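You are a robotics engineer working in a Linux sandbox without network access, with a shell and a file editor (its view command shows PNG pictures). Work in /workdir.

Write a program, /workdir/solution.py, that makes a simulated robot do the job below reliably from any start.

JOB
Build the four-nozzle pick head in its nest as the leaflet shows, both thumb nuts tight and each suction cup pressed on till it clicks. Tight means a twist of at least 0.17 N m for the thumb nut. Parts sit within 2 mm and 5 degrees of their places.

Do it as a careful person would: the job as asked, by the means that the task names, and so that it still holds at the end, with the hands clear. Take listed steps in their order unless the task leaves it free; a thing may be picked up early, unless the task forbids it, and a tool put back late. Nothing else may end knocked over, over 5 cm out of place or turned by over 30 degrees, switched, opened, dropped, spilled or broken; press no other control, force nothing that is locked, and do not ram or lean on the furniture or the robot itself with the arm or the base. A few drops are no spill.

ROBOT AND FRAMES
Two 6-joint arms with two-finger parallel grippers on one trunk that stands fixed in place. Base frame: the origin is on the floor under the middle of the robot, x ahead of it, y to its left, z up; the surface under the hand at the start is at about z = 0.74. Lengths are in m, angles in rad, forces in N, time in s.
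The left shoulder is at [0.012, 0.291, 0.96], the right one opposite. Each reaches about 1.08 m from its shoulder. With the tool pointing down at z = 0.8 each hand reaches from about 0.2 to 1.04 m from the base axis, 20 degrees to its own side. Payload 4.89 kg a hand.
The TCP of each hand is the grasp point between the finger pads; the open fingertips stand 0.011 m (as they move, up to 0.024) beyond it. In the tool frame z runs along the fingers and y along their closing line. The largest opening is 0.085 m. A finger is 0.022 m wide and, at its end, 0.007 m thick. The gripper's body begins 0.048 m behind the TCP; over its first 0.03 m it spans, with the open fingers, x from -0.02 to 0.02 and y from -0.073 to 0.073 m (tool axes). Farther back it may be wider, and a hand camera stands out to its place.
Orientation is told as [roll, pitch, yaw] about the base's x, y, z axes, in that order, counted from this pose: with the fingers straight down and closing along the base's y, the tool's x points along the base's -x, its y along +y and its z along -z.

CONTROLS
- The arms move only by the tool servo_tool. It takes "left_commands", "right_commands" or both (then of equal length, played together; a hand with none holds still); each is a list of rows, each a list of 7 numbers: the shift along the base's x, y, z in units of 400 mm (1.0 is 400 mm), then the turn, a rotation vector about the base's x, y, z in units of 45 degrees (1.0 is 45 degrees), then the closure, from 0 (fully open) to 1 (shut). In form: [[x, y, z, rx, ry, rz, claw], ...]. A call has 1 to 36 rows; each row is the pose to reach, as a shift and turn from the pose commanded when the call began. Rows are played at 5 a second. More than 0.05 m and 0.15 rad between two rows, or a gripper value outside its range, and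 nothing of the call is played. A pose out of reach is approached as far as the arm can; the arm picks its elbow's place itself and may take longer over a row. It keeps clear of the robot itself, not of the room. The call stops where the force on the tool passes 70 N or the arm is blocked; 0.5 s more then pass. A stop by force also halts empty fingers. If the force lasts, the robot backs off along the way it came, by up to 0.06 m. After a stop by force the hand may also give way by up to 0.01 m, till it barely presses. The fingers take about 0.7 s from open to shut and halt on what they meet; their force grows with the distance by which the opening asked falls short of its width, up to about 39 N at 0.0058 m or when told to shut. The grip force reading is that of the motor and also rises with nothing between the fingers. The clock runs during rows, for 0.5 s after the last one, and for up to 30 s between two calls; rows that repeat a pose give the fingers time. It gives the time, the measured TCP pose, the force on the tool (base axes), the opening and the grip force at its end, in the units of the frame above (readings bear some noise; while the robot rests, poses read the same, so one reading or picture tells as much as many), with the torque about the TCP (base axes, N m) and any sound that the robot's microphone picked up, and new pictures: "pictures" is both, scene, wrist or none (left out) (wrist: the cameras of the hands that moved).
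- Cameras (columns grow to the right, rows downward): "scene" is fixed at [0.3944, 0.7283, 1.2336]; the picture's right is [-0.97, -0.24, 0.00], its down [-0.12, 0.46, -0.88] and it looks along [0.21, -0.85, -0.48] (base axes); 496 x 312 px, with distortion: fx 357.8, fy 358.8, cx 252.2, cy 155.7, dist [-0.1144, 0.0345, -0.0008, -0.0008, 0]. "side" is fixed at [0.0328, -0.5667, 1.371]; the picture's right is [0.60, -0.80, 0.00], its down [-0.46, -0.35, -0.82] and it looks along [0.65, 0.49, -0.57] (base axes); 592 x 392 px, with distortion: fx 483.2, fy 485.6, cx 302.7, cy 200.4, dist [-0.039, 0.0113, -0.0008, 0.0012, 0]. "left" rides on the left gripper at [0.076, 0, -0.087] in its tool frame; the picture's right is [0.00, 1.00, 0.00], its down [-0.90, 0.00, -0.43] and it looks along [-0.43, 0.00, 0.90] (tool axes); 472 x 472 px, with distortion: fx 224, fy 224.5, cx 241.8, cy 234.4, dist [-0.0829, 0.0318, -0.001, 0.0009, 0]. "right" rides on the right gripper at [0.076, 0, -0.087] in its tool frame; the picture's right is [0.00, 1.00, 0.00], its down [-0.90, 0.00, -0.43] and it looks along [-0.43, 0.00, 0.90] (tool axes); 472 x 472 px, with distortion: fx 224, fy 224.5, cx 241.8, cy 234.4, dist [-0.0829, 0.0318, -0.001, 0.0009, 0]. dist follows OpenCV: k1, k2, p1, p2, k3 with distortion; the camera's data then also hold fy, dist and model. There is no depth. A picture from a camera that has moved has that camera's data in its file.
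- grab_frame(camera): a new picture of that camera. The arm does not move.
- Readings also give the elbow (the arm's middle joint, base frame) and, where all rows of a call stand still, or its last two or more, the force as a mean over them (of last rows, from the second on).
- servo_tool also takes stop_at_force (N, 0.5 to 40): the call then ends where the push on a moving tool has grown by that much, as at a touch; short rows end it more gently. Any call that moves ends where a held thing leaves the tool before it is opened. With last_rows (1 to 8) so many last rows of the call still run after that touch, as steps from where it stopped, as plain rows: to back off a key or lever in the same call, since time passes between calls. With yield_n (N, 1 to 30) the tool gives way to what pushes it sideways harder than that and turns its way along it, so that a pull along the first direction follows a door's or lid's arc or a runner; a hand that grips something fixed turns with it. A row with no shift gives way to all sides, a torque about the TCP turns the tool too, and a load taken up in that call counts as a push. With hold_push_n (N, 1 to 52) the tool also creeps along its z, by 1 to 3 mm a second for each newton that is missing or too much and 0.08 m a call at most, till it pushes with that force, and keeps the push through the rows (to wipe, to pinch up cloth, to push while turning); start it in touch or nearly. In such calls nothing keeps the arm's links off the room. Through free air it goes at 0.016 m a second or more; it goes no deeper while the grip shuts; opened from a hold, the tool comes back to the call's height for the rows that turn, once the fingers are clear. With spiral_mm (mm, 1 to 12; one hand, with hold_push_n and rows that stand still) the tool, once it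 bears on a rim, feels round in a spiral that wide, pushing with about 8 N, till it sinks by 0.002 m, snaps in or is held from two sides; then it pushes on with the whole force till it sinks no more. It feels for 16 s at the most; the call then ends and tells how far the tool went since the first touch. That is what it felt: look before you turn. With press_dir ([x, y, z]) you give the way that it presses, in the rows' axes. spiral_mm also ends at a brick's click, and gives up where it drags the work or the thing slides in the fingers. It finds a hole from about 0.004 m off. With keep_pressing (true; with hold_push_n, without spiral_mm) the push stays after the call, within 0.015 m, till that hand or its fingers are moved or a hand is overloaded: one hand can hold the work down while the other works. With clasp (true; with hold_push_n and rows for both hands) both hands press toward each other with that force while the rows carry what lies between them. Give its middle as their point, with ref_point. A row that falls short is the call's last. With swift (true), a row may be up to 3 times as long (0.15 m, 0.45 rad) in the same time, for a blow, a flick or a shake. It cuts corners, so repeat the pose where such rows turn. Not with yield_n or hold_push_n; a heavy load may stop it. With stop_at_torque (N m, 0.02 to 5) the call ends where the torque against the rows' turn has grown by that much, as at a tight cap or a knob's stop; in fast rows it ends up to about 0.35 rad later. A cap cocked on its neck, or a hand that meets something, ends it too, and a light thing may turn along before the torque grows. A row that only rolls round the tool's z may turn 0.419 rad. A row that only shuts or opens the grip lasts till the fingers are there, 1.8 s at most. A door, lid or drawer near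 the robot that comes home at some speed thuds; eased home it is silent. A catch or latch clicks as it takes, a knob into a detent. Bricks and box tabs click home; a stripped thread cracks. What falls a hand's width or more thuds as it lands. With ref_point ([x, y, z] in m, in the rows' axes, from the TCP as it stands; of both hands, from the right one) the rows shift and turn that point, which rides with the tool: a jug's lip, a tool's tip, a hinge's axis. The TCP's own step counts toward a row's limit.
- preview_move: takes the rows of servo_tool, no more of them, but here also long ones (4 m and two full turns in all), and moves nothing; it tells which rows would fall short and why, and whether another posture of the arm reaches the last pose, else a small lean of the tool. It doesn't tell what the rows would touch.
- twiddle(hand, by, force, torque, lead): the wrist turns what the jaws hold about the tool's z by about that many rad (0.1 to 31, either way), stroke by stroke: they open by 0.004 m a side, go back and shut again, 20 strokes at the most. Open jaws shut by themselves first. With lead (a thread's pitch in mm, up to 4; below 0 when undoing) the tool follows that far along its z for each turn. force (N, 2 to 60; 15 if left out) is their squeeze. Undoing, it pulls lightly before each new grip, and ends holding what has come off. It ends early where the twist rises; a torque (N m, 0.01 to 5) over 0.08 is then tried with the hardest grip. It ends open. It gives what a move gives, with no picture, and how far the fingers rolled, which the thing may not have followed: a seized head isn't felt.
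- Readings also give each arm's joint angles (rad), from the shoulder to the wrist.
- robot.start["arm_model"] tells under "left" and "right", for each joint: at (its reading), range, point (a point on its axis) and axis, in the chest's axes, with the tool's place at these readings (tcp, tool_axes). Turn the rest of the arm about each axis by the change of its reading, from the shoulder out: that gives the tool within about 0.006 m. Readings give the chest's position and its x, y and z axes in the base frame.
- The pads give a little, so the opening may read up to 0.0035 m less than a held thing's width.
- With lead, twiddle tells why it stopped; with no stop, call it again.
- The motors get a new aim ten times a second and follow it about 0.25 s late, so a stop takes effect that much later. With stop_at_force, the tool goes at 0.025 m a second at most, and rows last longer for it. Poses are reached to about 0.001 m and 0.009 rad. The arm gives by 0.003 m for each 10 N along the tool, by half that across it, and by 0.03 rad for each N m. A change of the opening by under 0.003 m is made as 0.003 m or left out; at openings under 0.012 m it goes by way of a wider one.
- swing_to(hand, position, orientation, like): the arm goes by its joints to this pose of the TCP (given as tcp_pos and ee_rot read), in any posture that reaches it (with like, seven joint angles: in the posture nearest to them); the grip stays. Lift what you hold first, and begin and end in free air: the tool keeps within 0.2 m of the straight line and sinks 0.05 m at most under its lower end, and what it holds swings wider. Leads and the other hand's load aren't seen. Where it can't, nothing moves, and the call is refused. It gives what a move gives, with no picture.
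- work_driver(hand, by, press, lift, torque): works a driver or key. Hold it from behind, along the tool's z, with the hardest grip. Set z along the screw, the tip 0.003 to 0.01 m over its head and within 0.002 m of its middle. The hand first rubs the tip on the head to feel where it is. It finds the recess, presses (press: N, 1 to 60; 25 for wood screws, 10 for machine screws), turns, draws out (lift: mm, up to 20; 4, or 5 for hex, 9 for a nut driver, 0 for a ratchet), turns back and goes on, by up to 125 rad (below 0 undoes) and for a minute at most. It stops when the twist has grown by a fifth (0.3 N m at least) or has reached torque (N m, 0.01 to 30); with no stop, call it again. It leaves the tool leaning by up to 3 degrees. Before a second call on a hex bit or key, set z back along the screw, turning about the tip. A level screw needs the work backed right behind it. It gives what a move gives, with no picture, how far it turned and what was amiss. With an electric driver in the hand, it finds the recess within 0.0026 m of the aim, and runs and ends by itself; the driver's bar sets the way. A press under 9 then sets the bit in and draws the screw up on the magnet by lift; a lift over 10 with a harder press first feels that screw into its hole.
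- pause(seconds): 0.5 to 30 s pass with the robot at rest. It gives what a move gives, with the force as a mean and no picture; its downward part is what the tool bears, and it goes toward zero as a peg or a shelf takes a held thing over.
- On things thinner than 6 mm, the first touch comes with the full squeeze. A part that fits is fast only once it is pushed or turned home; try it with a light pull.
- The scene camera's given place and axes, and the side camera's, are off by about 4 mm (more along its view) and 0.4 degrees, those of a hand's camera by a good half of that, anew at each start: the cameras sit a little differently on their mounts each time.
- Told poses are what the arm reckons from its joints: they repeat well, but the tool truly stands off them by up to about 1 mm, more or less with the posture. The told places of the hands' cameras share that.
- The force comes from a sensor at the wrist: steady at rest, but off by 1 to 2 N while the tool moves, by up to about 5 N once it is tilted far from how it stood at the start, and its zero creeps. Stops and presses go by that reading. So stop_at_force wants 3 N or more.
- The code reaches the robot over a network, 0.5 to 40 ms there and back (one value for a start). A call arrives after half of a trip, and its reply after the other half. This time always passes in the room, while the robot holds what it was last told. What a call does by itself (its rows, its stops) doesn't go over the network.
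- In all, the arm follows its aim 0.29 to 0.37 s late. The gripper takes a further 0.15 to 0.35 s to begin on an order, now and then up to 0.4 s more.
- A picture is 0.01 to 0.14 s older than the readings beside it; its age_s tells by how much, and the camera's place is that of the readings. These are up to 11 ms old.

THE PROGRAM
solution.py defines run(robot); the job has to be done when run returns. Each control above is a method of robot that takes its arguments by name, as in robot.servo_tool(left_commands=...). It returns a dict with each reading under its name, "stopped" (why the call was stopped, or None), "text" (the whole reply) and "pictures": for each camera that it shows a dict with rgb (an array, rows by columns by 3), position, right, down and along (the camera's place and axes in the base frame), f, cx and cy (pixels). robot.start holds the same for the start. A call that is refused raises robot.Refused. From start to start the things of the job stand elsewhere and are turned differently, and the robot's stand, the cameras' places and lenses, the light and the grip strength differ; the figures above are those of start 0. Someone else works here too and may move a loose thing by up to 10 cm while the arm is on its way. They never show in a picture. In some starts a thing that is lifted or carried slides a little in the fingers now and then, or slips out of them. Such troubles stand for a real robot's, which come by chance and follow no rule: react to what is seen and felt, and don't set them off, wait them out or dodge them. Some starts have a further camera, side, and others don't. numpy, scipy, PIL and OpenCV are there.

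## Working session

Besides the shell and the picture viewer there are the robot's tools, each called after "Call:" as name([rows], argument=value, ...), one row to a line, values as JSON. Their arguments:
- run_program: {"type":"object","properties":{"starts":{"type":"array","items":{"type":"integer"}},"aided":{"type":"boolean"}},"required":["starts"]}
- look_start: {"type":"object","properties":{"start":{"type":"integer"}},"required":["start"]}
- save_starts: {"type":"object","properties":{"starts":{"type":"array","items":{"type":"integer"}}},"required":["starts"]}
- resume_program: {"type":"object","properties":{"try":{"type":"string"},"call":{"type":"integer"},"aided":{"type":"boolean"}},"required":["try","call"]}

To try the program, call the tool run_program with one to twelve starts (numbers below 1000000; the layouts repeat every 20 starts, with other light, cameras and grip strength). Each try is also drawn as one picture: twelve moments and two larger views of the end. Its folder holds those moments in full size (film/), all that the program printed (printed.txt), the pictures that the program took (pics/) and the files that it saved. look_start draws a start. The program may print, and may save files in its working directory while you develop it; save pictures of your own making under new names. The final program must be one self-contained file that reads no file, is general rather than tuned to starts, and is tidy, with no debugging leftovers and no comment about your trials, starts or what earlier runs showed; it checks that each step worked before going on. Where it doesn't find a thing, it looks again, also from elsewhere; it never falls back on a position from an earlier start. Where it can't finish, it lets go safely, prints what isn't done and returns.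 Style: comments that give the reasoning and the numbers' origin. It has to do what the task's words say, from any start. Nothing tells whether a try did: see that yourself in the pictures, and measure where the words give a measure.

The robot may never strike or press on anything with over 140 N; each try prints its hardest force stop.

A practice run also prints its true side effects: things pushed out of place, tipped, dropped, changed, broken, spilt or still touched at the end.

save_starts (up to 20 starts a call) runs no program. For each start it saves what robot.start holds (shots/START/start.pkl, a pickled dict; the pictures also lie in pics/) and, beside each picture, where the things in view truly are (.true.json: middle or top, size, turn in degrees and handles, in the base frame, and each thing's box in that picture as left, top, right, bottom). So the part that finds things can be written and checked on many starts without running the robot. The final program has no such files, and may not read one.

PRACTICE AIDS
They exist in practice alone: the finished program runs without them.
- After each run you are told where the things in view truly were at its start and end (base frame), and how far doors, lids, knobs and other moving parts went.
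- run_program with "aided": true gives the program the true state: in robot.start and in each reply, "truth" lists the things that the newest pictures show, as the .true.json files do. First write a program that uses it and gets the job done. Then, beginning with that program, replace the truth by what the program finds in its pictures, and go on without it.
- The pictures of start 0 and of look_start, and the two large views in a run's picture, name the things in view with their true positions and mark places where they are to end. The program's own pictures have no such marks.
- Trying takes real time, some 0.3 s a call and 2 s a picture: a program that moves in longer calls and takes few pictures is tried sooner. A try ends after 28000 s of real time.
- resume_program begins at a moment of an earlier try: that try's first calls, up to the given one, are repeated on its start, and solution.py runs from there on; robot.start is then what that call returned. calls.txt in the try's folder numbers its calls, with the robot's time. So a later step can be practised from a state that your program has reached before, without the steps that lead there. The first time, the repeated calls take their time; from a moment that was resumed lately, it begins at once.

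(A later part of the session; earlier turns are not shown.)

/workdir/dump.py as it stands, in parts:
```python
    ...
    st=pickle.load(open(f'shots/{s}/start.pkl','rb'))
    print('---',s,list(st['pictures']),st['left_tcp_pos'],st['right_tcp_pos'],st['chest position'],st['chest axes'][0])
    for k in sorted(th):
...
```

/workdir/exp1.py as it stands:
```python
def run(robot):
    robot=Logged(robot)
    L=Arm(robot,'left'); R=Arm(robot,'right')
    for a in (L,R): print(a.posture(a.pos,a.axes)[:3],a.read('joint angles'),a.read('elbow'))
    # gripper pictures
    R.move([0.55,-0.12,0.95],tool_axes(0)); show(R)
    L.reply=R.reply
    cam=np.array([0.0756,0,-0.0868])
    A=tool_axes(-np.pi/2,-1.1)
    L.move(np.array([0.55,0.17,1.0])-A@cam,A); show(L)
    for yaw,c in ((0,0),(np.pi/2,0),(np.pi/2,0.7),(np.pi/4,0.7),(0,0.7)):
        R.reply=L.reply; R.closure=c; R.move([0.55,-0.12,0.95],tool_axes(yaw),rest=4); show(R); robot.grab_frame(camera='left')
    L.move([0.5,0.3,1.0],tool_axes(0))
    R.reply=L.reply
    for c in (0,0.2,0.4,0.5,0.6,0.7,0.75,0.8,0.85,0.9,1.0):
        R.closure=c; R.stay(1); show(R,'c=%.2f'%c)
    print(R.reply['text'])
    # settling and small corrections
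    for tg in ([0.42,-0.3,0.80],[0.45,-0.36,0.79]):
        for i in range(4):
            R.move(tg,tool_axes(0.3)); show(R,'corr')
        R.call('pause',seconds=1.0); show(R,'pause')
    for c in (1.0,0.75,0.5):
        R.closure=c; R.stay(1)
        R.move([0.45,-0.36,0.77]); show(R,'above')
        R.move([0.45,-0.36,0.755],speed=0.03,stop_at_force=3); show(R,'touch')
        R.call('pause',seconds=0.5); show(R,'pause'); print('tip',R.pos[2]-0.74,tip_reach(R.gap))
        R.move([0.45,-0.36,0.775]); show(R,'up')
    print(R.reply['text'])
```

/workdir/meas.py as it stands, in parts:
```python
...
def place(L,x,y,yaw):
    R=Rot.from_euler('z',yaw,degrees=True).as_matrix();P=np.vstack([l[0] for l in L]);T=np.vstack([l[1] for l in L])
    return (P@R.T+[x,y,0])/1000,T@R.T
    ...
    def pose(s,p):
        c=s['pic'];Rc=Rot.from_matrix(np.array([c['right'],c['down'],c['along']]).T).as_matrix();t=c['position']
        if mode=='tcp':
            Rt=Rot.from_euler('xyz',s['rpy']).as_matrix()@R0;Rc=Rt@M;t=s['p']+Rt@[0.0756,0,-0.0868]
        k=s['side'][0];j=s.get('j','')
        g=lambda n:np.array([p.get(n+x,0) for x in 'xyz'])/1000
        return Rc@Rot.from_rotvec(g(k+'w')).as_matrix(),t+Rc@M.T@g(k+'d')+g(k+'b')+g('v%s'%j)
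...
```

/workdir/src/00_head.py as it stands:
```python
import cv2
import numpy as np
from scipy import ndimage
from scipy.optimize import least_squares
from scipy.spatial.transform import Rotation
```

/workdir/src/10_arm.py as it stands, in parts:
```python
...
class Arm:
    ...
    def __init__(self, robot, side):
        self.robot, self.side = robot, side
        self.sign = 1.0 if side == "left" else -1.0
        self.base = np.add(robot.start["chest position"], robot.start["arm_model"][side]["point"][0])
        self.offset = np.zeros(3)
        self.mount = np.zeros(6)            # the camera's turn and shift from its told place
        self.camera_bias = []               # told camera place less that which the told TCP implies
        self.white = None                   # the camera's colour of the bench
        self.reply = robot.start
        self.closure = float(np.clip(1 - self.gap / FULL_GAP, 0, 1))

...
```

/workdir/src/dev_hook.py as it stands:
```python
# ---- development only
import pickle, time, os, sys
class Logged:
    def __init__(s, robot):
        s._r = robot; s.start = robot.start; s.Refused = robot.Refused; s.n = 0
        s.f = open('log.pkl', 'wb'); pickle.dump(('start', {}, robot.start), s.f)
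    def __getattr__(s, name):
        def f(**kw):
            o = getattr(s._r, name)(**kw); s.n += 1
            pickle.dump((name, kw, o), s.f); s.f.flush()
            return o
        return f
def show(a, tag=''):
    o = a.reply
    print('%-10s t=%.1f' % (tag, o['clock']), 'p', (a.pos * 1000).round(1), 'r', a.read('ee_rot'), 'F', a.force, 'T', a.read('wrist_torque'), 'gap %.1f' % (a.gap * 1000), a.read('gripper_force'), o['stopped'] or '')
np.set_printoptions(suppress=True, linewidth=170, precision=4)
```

```bash
cd /workdir; cat runs/005_start0/printed.txt
```

```text
down     [0, 0, 0] err [-0.5 -0.6 -0.2] [2. 2. 2.]
small    [0.3, 0, 0] err [ 0.2 -0.2  0. ] [2. 2. 2.]
small    [0.6, 0, 0] err [-0.1 -0.2  0. ] [2. 2. 2.]
small    [0.3, 0, 0] err [ 0.2 -0.2  0. ] [2. 2. 2.]
small    [0, 0, 0] err [ 0.5 -0.2  0. ] [2. 2. 2.]
small    [0, 0.3, 0] err [ 0.5 -0.5  0. ] [2. 2. 2.]
small    [0, 0.6, 0] err [0.1 0.3 0. ] [2. 2. 2.]
small    [0, 0.3, 0] err [ 0.2  0.5 -0.1] [2. 2. 2.]
small    [0, 0, 0] err [ 0.4 -0.1  0. ] [2. 2. 2.]
small    [0, -0.5, 0] err [0.4 0.5 0.1] [2. 2. 2.]
updown   [0, 0, 0] err [-0.1 -0.2  0.2] [2. 2. 2.]
updown   [0, 0, 0] err [-0.1 -0.2 -0.1] [2. 2. 2.]
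updown   [0.3, 0.3, 0] err [ 0.1  0.1 -0.4] [2. 2. 2.]
updown   [-0.4, 0.5, 0] err [-0.2 -0.4  0. ] [2. 2. 2.]
updown   [0, 0, 0] err [-0.2  0.2 -0.4] [2. 2. 2.]
diag     [0, 0, 0] err [ 0.   0.4 -0.1] [2. 2. 2.]
diag     [0, 0, 0] err [-0.1  0.4 -0.2] [2. 2. 2.]
diag     [0.3, 0.3, 0] err [-0.3 -0.3 -0.2] [2. 2. 2.]
diag     [-0.4, 0.5, 0] err [-0.   0.5 -0.2] [2. 2. 2.]
diag     [0, 0, 0] err [-0.3 -0.4 -0.5] [2. 2. 2.]
on       [0, 0, -1] err [-0.2 -0.2 -0.5] [2. 2. 2.]
on       [0, 0, -2] err [-0.4 -0.4 -0.6] [2. 2. 2.]
on       [0, 0, -4] err [-0.3 -0.3 -0.7] [2. 2. 2.]
on       [0, 0, -8] err [-0.2 -0.3  0.2] [2. 2. 2.]
on       [0, 0, -16] err [ 0.  -0.3 -0.5] [2. 2. 2.]
fast     [0, 0, 0] err [-0.3 -0.4 -0.3] [2. 2. 2.]
fast     [0, 0, 0] err [-0.1 -0.2 -0.4] [2. 2. 2.]
fast     [0.3, 0.3, 0] err [-0.1 -0.4 -0.4] [2. 2. 2.]
fast     [-0.4, 0.5, 0] err [-0.4  0.2 -0.4] [2. 2. 2.]
fast     [0, 0, 0] err [-0.7 -0.5 -0.3] [2. 2. 2.]
still    [0, 0, 0] err [-0.6 -0.5 -0.2] [2. 2. 2.]
still    [0, 0, 0] err [-0.6 -0.5 -0.2] [2. 2. 2.]
on       [0, 0, -1] err [-0.3 -0.5 -0.3] [2. 2. 2.]
on       [0, 0, -2] err [-0.4 -0.5 -0.4] [2. 2. 2.]
on       [0, 0, -4] err [-0.4 -0.5 -0.2] [2. 2. 2.]
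on       [0, 0, -8] err [-0.6 -0.5 -0.7] [2. 2. 2.]
on       [0, 0, -16] err [-0.3 -0.7 -0.3] [2. 2. 2.]
```

View /workdir/v/a.png

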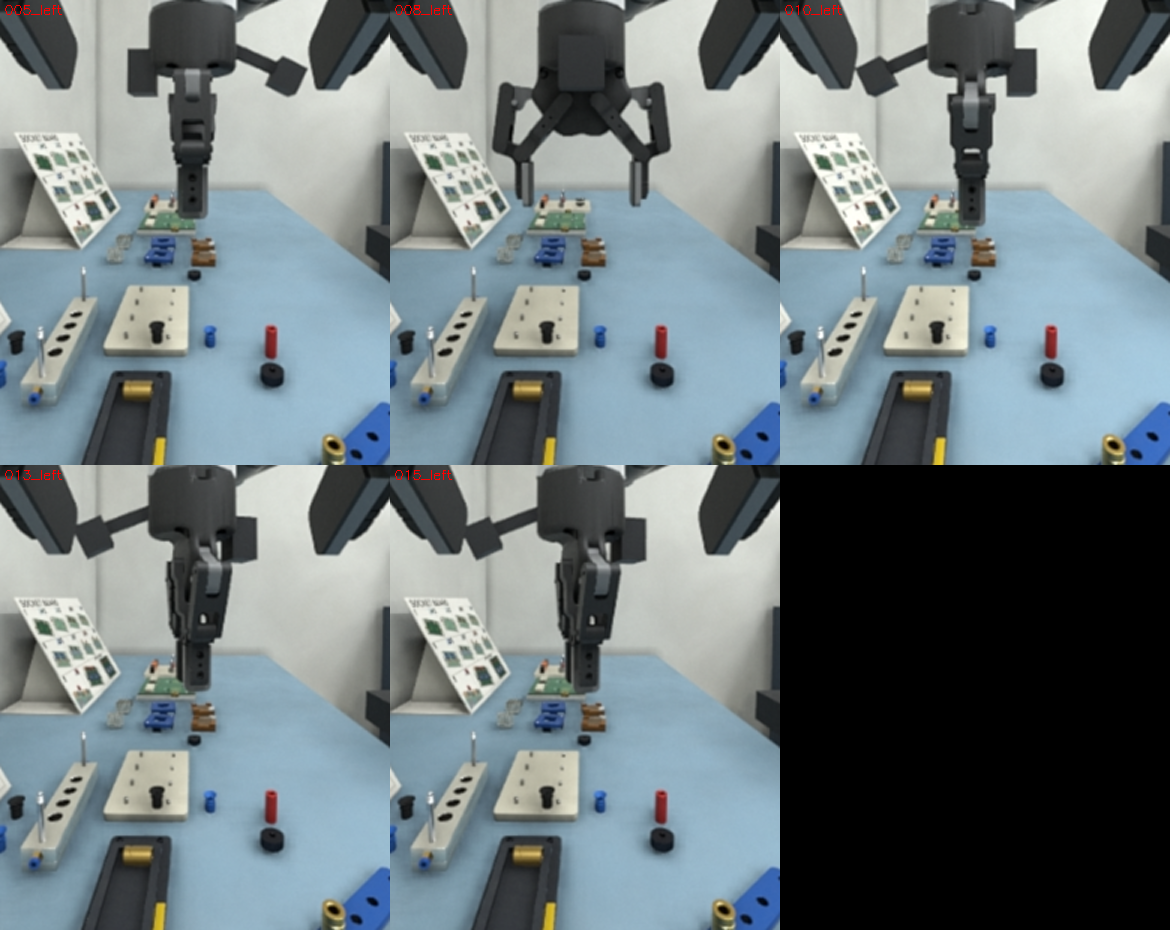

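```bash
cd /workdir
cat > devlib.py <<'E'
import pickle,numpy as np,cv2,glob
def load(run):
    f=open(glob.glob(f'/workdir/runs/{run}*/log.pkl')[0],'rb');L=[]
    try:
        while 1:L.append(pickle.load(f))
    except (EOFError,pickle.UnpicklingError): pass
    return L
E
python3 - <<'E'
from devlib import *
L=load('004');ims=[]
for i in [i for i,l in enumerate(L) if l[0]=='grab_frame'][:2]:
    c=L[i][2]['pictures']['left'];tcp=np.array(L[i-1][2]['right_tcp_pos'])
    R=np.array([c['right'],c['down'],c['along']]).T
    Z,X=np.meshgrid(np.arange(0.17,-0.03,-0.0004),np.arange(0.11,-0.11,-0.0004),indexing='ij')
    P=np.stack([X,X*0,Z],-1)+tcp
    uv=cv2.projectPoints(((P-c['position'])@R).reshape(-1,3),np.zeros(3),np.zeros(3),np.array([[224,0,241.8],[0,224.5,234.4],[0,0,1]]),c['dist'])[0].reshape(*X.shape,2).astype('f')
    im=cv2.remap(c['rgb'][...,::-1].copy(),uv[...,0],uv[...,1],cv2.INTER_CUBIC);im=(255*(im/255)**0.6).astype('u1')
    for k in range(-100,101,20): cv2.line(im,(int((110-k)*2.5),0),(int((110-k)*2.5),500),(0,0,255),1); cv2.putText(im,str(k),(int((110-k)*2.5),495),0,.35,(0,0,255))
    for k in range(-20,170,20): cv2.line(im,(0,int((170-k)*2.5)),(550,int((170-k)*2.5)),(0,0,255),1); cv2.putText(im,str(k),(0,int((170-k)*2.5)),0,.35,(0,0,255))
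    ims.append(im)
cv2.imwrite('/workdir/v/a.png',np.hstack(ims))
E
```

```text
(no output)
```

View /workdir/v/a.png

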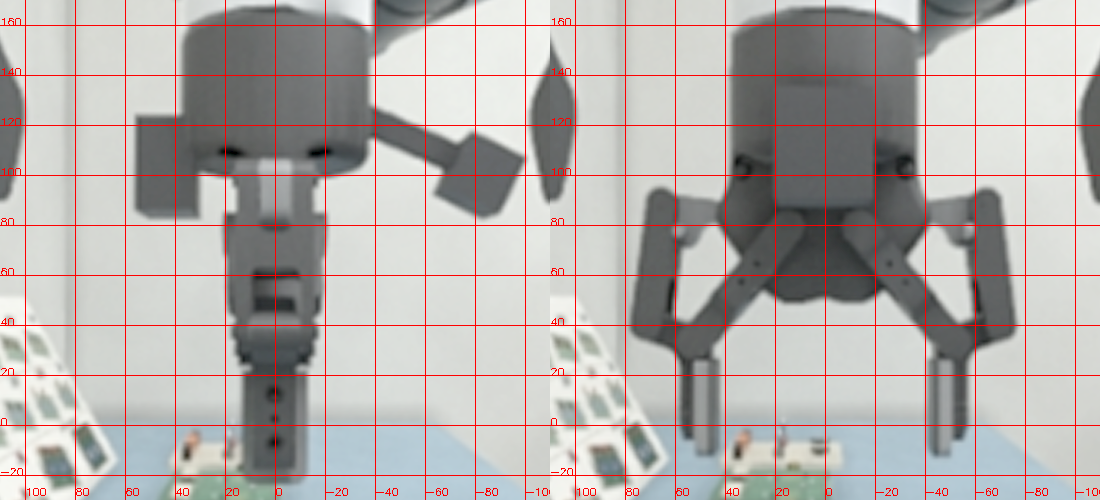

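```bash
cd /workdir
cat > src/10_arm.py <<'E'
# ---------------------------------------------------------------- arm and gripper

TOOL_DOWN = np.diag([-1.0, 1.0, -1.0])      # the tool's axes at zero roll, pitch and yaw
UP = np.array([0.0, 0.0, 1.0])
FULL_GAP = 0.0853

# Link lengths, from robot.start["arm_model"] turned back to zero readings.
SIDE_OFFSET, UPPER_ARM, FOREARM, WRIST_LINK, HAND_LENGTH = 0.134, 0.425, 0.392, 0.100, 0.242


class Setback(Exception):
    """A step did not work out; whoever catches this looks again and tries anew."""


def unit(v):
    return v / np.maximum(np.linalg.norm(v, axis=-1, keepdims=True), 1e-12)


def cross(a, b):
    return np.array([a[1] * b[2] - a[2] * b[1], a[2] * b[0] - a[0] * b[2], a[0] * b[1] - a[1] * b[0]])


def wrap(angle, period=2 * np.pi):
    return (angle + period / 2) % period - period / 2


def turn(rotvec):
    return cv2.Rodrigues(np.asarray(rotvec, float))[0]


def heading(angle):
    return np.array([np.cos(angle), np.sin(angle), 0.0])


def swing_onto(a, b):
    """The shortest turn, as a rotation vector, that takes direction a to direction b."""
    normal = cross(a, b)
    return unit(normal) * np.arctan2(np.linalg.norm(normal), a @ b)


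def tool_axes(yaw, tilt=0.0):
    """The tool turned by yaw and leaning about its closing line; tilt > 0 lifts the camera."""
    return turn(UP * yaw) @ turn([0.0, tilt, 0.0]) @ TOOL_DOWN


def tip_reach(gap):
    """How far the fingertips stand beyond the TCP: they swing on 57.5 mm parallel links,
    from 11 mm when open to 24 mm when shut."""
    return np.sqrt(0.0575 ** 2 - (gap / 2 - 0.0057) ** 2) - 0.0333


def hand_boxes(gap):
    """The hand's outline as boxes (x from, x to, y from, y to, z from, z to) in the tool frame:
    pads, their backing, knuckles and links, then body, flange, connector box and camera."""
    half, tip = gap / 2, tip_reach(gap)
    finger = [(-0.011, 0.011, half, half + 0.008, tip - 0.038, tip),
              (-0.008, 0.008, half + 0.008, half + 0.013, tip - 0.038, tip - 0.006),
              (-0.014, 0.014, half, half + 0.022, tip - 0.050, tip - 0.038),
              (-0.020, 0.020, half / 2, half + 0.033, tip - 0.075, tip - 0.044),
              (-0.020, 0.020, 0.0, 0.055 + half / 2, -0.095, -0.048)]
    mirrored = [(a, b, -d, -c, e, f) for a, b, c, d, e, f in finger]
    return np.array(finger + mirrored + [(-0.038, 0.038, -0.038, 0.038, -0.200, -0.100),
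                                         (-0.056, -0.030, -0.018, 0.018, -0.125, -0.082),
                                         (0.062, 0.100, -0.016, 0.016, -0.120, -0.084)])


class Link:
    """The connection to the robot; it keeps the newest readings for both arms."""

    def __init__(self, robot):
        self.robot, self.reply = robot, robot.start

    def call(self, control, **arguments):
        reply = getattr(self.robot, control)(**arguments)
        if "clock" in reply:
            self.reply = reply
        return reply


class Arm:
    """One arm. Its poses are in the work frame: the told pose plus `offset`, which the
    calibration finds so that both arms agree on where the bench and the nest are."""

    def __init__(self, link, side):
        start = link.robot.start
        self.link, self.side = link, side
        self.sign = 1.0 if side == "left" else -1.0
        self.base = np.add(start["chest position"], start["arm_model"][side]["point"][0])
        self.offset = np.zeros(3)
        self.mount = np.zeros(6)            # the camera's turn and shift from its told place
        self.camera_bias = []               # told camera place less the one the told TCP implies
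        self.closure = float(np.clip(1 - self.gap / FULL_GAP, 0, 1))
        self.lose_track()

    def read(self, name):
        return np.array(self.link.reply[f"{self.side}_{name}"], float)

    pos = property(lambda self: self.read("tcp_pos") + self.offset)
    axes = property(lambda self: Rotation.from_euler("xyz", self.read("ee_rot")).as_matrix() @ TOOL_DOWN)
    gap = property(lambda self: float(self.read("finger_gap")))
    force = property(lambda self: self.read("contact_force"))
    aim = property(lambda self: (self.told_aim + self.offset, self.aim_axes))

    def posture(self, pos, axes):
        """Elbow-up inverse kinematics: spare reach, the last joint's angle, the elbow, the first
        wrist joint, the wrist's centre and the direction of the parallel joint axes."""
        wrist = pos - HAND_LENGTH * axes[:, 2]
        w = wrist - self.base
        swing = np.arctan2(w[1], w[0]) + np.arcsin(self.sign * SIDE_OFFSET / max(np.hypot(w[0], w[1]), 0.14))
        out, across = heading(swing), heading(swing + np.pi / 2)
        link = unit(cross(axes[:, 2], across))
        w = w - WRIST_LINK * link
        far, high = w @ out, w[2]
        span = np.hypot(far, high)
        bend = np.arccos(np.clip((span ** 2 - UPPER_ARM ** 2 - FOREARM ** 2) / (2 * UPPER_ARM * FOREARM), -1, 1))
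        lean = np.arctan2(far, high) - np.arctan2(FOREARM * np.sin(bend), UPPER_ARM + FOREARM * np.cos(bend))
        elbow = self.base + UPPER_ARM * (np.sin(lean) * out + np.cos(lean) * UP)
        roll = np.arctan2(cross(axes[:, 0], link) @ axes[:, 2], -link @ axes[:, 0])
        spare = min(UPPER_ARM + FOREARM - span, span - 0.2)
        return spare, roll, elbow, self.base + far * out + high * UP, wrist, across

    def reaches(self, pos, axes, spare=0.004):
        """The last joint ends at 3.05 rad; 2.85 leaves room for corrections."""
        left, roll = self.posture(pos, axes)[:2]
        return left > spare and abs(roll) < 2.85

    # Rows count from the commanded pose, which is not told. The joints stick and slip by about
    # 0.5 mm round it, so it is reckoned from the rows sent, and readings only mend it on average.

    def lose_track(self, turned=True):
        self.told_aim, self.sightings = self.read("tcp_pos"), 0
        if turned:
            self.aim_axes = self.axes

    def arrived(self, pose, free):
        self.told_aim, self.aim_axes = pose[0] - self.offset, pose[1]
        if free:
            miss = self.read("tcp_pos") - self.told_aim
            twist = Rotation.from_matrix(self.axes @ self.aim_axes.T).as_rotvec()
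            if np.linalg.norm(miss) > 0.0025 or np.linalg.norm(twist) > 0.02:
                self.sightings = 0
            self.sightings += 1
            share = max(1 / self.sightings, 0.15)
            self.told_aim = self.told_aim + share * miss
            self.aim_axes = turn(twist * (share if np.linalg.norm(twist) > 0.012 else 0.1)) @ self.aim_axes

    def line(self, start, end, speed=1.0, count=None):
        """Poses along an eased straight line. The wrist rolls the way that stays inside its range."""
        swing = swing_onto(start[1][:, 2], end[1][:, 2])
        spin = Rotation.from_matrix((turn(swing) @ start[1]).T @ end[1]).as_rotvec()[2]
        spin += 2 * np.pi * np.round((self.posture(*end)[1] - self.posture(*start)[1] - spin) / (2 * np.pi))
        # The easing peaks at 1.25 times the mean step; rows may be 0.05 m and 0.15 rad apart.
        need = max(np.linalg.norm(end[0] - start[0]) / 0.038, np.hypot(np.linalg.norm(swing), spin) / 0.115)
        count = count or max(1, int(np.ceil(need / speed)))
        s = np.arange(1, count + 1) / count
        s = s - 0.25 * np.sin(2 * np.pi * s) / (2 * np.pi)
        return [(start[0] + k * (end[0] - start[0]), turn(k * swing) @ start[1] @ turn(UP * k * spin)) for k in s]

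    def rows(self, poses):
        pos, axes = self.aim
        return {f"{self.side}_commands": [
            [*map(float, (p - pos) / 0.4),
             *map(float, Rotation.from_matrix(a @ axes.T).as_rotvec() / (np.pi / 4)), self.closure]
            for p, a in poses]}

    def play(self, poses, free=True, **options):
        """Plays poses, 20 rows a call so that none turns by half a turn. Returns why it stopped.
        `free` says that the move ends in free air."""
        for i in range(0, len(poses), 20):
            part = poses[i:i + 20]
            turning = not np.allclose(part[-1][1], self.aim_axes, atol=0.01)
            stopped = self.link.call("servo_tool", **self.rows(part), **options)["stopped"]
            if stopped or "hold_push_n" in options:
                self.lose_track(turning)
                return stopped
            self.arrived(part[-1], free)
        return None

    def move(self, pos=None, axes=None, speed=1.0, **options):
        end = (self.aim[0] if pos is None else np.asarray(pos, float), self.aim_axes if axes is None else axes)
        return self.play(self.line(self.aim, end, speed), **options)

    def shift(self, by, speed=1.0, **options):
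        return self.move(self.aim[0] + by, None, speed, **options)

    def stay(self, rows=1, **options):
        return self.play([self.aim] * rows, free=False, **options)

    def set_gap(self, gap):
        self.closure = float(np.clip(1 - gap / FULL_GAP, 0, 1))
        self.stay()


def move_both(arms, ends):
    """Both hands at once, for the survey."""
    count = max(len(arm.line(arm.aim, end)) for arm, end in zip(arms, ends))
    lines = [arm.line(arm.aim, end, count=count) for arm, end in zip(arms, ends)]
    for i in range(0, count, 20):
        rows = {}
        for arm, line in zip(arms, lines):
            rows.update(arm.rows(line[i:i + 20]))
        stopped = arms[0].link.call("servo_tool", **rows)["stopped"]
        for arm, line in zip(arms, lines):
            arm.lose_track() if stopped else arm.arrived(line[i:i + 20][-1], True)
        if stopped:
            return


E
cat > src/20_view.py <<'E'
# ---------------------------------------------------------------- pictures

BENCH = 0.740
CAMERA_PLACE = np.array([0.0756, 0.0, -0.0868])     # in the tool frame
CAMERA_AXES = np.array([[0.0, -0.9029, -0.4299], [1.0, 0.0, 0.0], [0.0, -0.4299, 0.9029]])  # right, down, along
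BOX_CORNERS = np.array([[i, j, k] for i in (0, 1) for j in (2, 3) for k in (4, 5)])


def ramp(x, low, high):
    return np.clip((x - low) / (high - low), 0, 1)


def sample(image, uv, outside=0.0):
    """Bilinear values of an image at pixel places of any shape."""
    flat = np.asarray(uv, np.float32).reshape(-1, 2)
    grid = np.resize(flat, (-(-len(flat) // 512), 512, 2))
    values = cv2.remap(image, grid, None, cv2.INTER_LINEAR, borderValue=(outside,) * 3)
    return values.reshape(-1, *image.shape[2:])[:len(flat)].reshape(*uv.shape[:-1], *image.shape[2:])


def fill_hull(image, uv, value=1):
    hull = cv2.convexHull(np.round(np.clip(uv, -5000, 5000) * 16).astype(np.int32))
    cv2.fillConvexPoly(image, hull, value, cv2.LINE_8, 4)


class View:
    """One picture of a hand camera, with its geometry and its colours relative to the bench."""

    def __init__(self, arm, picture):
        self.arm, self.gap = arm, arm.gap
        self.rgb = picture["rgb"].astype(np.float32)
        self.focal = np.array([picture["f"], picture.get("fy", picture["f"])], float)
        self.middle = np.array([picture["cx"], picture["cy"]], float)
        self.dist = np.array(picture.get("dist", np.zeros(5)), float)
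        self.told_axes = Rotation.from_matrix(np.array([picture[k] for k in ("right", "down", "along")]).T).as_matrix()
        # The told camera places carry one steady shift against the told TCP, which is taken out.
        self.told_place = np.array(picture["position"], float)
        self.tool_axes = self.told_axes @ CAMERA_AXES.T
        arm.camera_bias.append(self.told_place - self.tool_axes @ CAMERA_PLACE - arm.read("tcp_pos"))
        self.refresh()
        self.clear = self.beside_hand()
        self.read_colours()

    def refresh(self):
        """Applies the arm's present calibration."""
        arm = self.arm
        told = self.told_place - np.mean(arm.camera_bias[:16], axis=0) + arm.offset
        self.tool_pos = told - self.tool_axes @ CAMERA_PLACE
        self.axes = self.told_axes @ turn(arm.mount[:3])
        self.place = told + self.tool_axes @ arm.mount[3:]

    def project(self, points):
        """Pixel places; points behind the lens or far outside its field land far off the picture."""
        p = (points - self.place) @ self.axes
        depth = np.maximum(p[..., 2], 1e-3)
        x, y = np.clip(p[..., 0] / depth, -3, 3), np.clip(p[..., 1] / depth, -3, 3)
        k1, k2, p1, p2, _ = self.dist
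        r2 = x * x + y * y
        k = 1 + r2 * (k1 + k2 * r2)
        bent = np.stack([x * k + 2 * p1 * x * y + p2 * (r2 + 2 * x * x),
                         y * k + p1 * (r2 + 2 * y * y) + 2 * p2 * x * y], -1)
        return bent * self.focal + self.middle

    def scale(self, point):
        """Pixels per metre at a point."""
        return self.focal[0] / max((point - self.place) @ self.axes[:, 2], 0.01)

    def sees(self, points):
        return sample(self.clear, self.project(np.asarray(points, float))) > 0.99

    def beside_hand(self):
        """1 where the picture shows the room, 0 on the hand. The margin covers the camera's mount
        being unknown at first."""
        hand = np.zeros(self.rgb.shape[:2], np.uint8)
        for box in hand_boxes(self.gap)[:10]:
            fill_hull(hand, self.project(self.tool_pos + box[BOX_CORNERS] @ self.tool_axes.T))
        margin = 2 if self.arm.mount.any() else 10
        hand = cv2.dilate(hand, cv2.getStructuringElement(cv2.MORPH_ELLIPSE, (2 * margin + 1,) * 2))
        hand[[0, 1, -2, -1]] = hand[:, [0, 1, -2, -1]] = 1
        return (1 - hand).astype(np.float32)

    def read_colours(self):
        """Log ratios to the bench's light blue, which take out exposure and colour cast:
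        `light` (green), `red` (red over green) and `blue` (blue over green)."""
        logs = np.log(cv2.GaussianBlur(self.rgb, (0, 0), 0.6) + 6)
        light, red, blue = logs[..., 1], logs[..., 0] - logs[..., 1], logs[..., 2] - logs[..., 1]
        bench = (self.clear > 0) & (blue - red > 0.17) & (blue - red < 0.65) & (blue > 0.02) & (light > np.log(60))
        if bench.sum() < 2000:
            bench = self.clear > 0
        self.light, self.red, self.blue = (c - np.median(c[bench]) for c in (light, red, blue))


def look(arm):
    return View(arm, arm.link.call("grab_frame", camera=arm.side)["pictures"][arm.side])


def camera_at(place, yaw, tilt=0.0):
    """The tool pose that puts the camera at a place."""
    axes = tool_axes(yaw, tilt)
    return np.asarray(place, float) - axes @ CAMERA_PLACE, axes


E
cat > exp3.py <<'E'
def rough_nest(views):
    X,Y=np.meshgrid(np.arange(0.45,0.9,0.002),np.arange(-0.4,0.4,0.002),indexing='ij')
    P=np.stack([X,Y,X*0+0.75],-1); s=0;n=1e-3
    for v in views:
        uv=v.project(P); w=sample(v.clear,uv); s=s+w*ramp(-sample(v.light,uv),0.3,0.6); n=n+w
    m=(s/n).astype('f'); sc=cv2.blur(m,(108,30))-cv2.blur(m,(130,60))
    i=np.unravel_index(sc.argmax(),sc.shape); return P[i]
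def run(robot):
    robot=Logged(robot); link=Link(robot)
    arms=L,R=Arm(link,'left'),Arm(link,'right')
    move_both(arms,[camera_at([0.60,y,1.12],0) for y in (0.16,-0.16)])
    views=[look(a) for a in arms]
    c=rough_nest(views); print('nest',c)
    ym=np.clip(c[1],-0.05,0.05)
    for k,dx in enumerate((0.10,-0.03,-0.16,-0.27)):
        for ya,yb in (((0.33,-0.11),(0.11,-0.33)) if k%2==0 else ((0.11,-0.33),(0.33,-0.11))):
            ends=[camera_at([c[0]+dx,ym+y,1.02],0) for y in (ya,yb)]
            for i,a in enumerate(arms):
                while not a.reaches(*ends[i],0.01): ends[i]=(ends[i][0]-[0.01,0,0],ends[i][1])
            move_both(arms,ends); views+=[look(a) for a in arms]
    for a,b in ((L,R),(R,L)):
        b.move([0.36,0.56*b.sign,1.0],tool_axes(0))
        r=np.arctan2(c[1]-a.base[1],c[0]-a.base[0])
        for yaw,tilt,h,back in ((-1.7,0,0.2,0.05),(0,-0.35,0.18,0.12),(0,0.2,0.2,0.0),(1.7,0,0.2,0.05)):
            yaw=r*(abs(yaw)>0)+yaw
            e=camera_at(c+UP*h-back*heading(yaw),yaw,tilt)
            while not a.reaches(*e,0.01): e=(e[0]-0.01*heading(r),e[1])
            a.move([*a.aim[0][:2],max(a.aim[0][2],0.87)]) if a.aim[0][2]<0.86 else None
            a.move(*e); look(a)
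    print(link.reply['clock'])
E
cat src/00_head.py src/10_arm.py src/20_view.py src/dev_hook.py exp3.py > solution.py
cat > t6.py <<'E'
exec(open('solution.py').read())
class Fake:
    def __init__(s,st): s.start=st
for s in range(20):
    st=pickle.load(open(f'shots/{s}/start.pkl','rb'));link=Link(Fake(st));vs=[View(Arm(link,k),st['pictures'][k]) for k in('left','right')]
    print(s,rough_nest(vs),end='; ')
    if s==11: cv2.imwrite('v/a.png',np.hstack([v.rgb[...,::-1]*(0.6+0.4*v.clear[...,None])+(1-v.clear[...,None])*[0,0,60] for v in vs]))
E
python3 t6.py
```

```text
0 [ 0.608 -0.058  0.75 ]; 1 [0.604 0.04  0.75 ]; 2 [0.654 0.036 0.75 ]; 3 [ 0.608 -0.002  0.75 ]; 4 [0.606 0.032 0.75 ]; 5 [ 0.706 -0.054  0.75 ]; 6 [ 0.61  -0.052  0.75 ]; 7 [0.612 0.038 0.75 ]; 8 [0.652 0.042 0.75 ]; 9 [0.608 0.044 0.75 ]; 10 [ 0.606 -0.07   0.75 ]; 11 [0.746 0.088 0.75 ]; 12 [ 0.742 -0.012  0.75 ]; 13 [ 0.656 -0.012  0.75 ]; 14 [ 0.656 -0.01   0.75 ]; 15 [0.608 0.054 0.75 ]; 16 [ 0.75  -0.124  0.75 ]; 17 [0.704 0.04  0.75 ]; 18 [ 0.656 -0.014  0.75 ]; 19 [ 0.702 -0.008  0.75 ]; [ WARN:0@1.402] global loadsave.cpp:1063 imwrite_ Unsupported depth image for selected encoder is fallbacked to CV_8U.
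```

View /workdir/v/a.png

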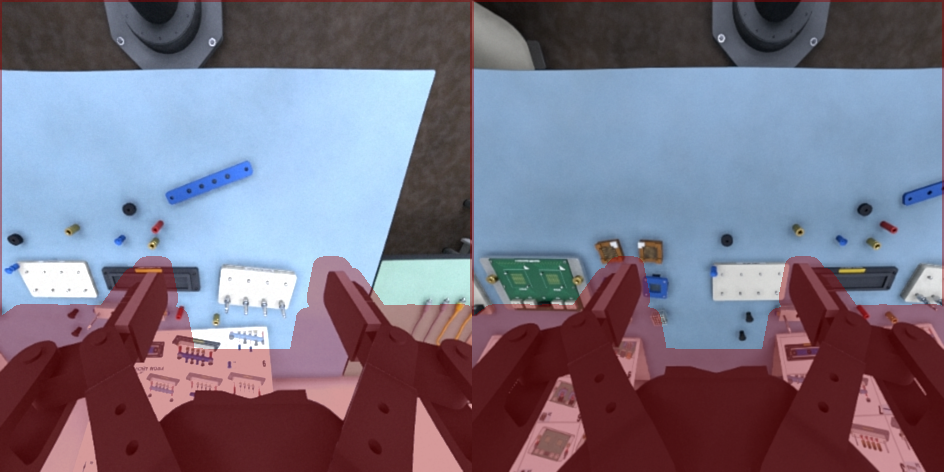

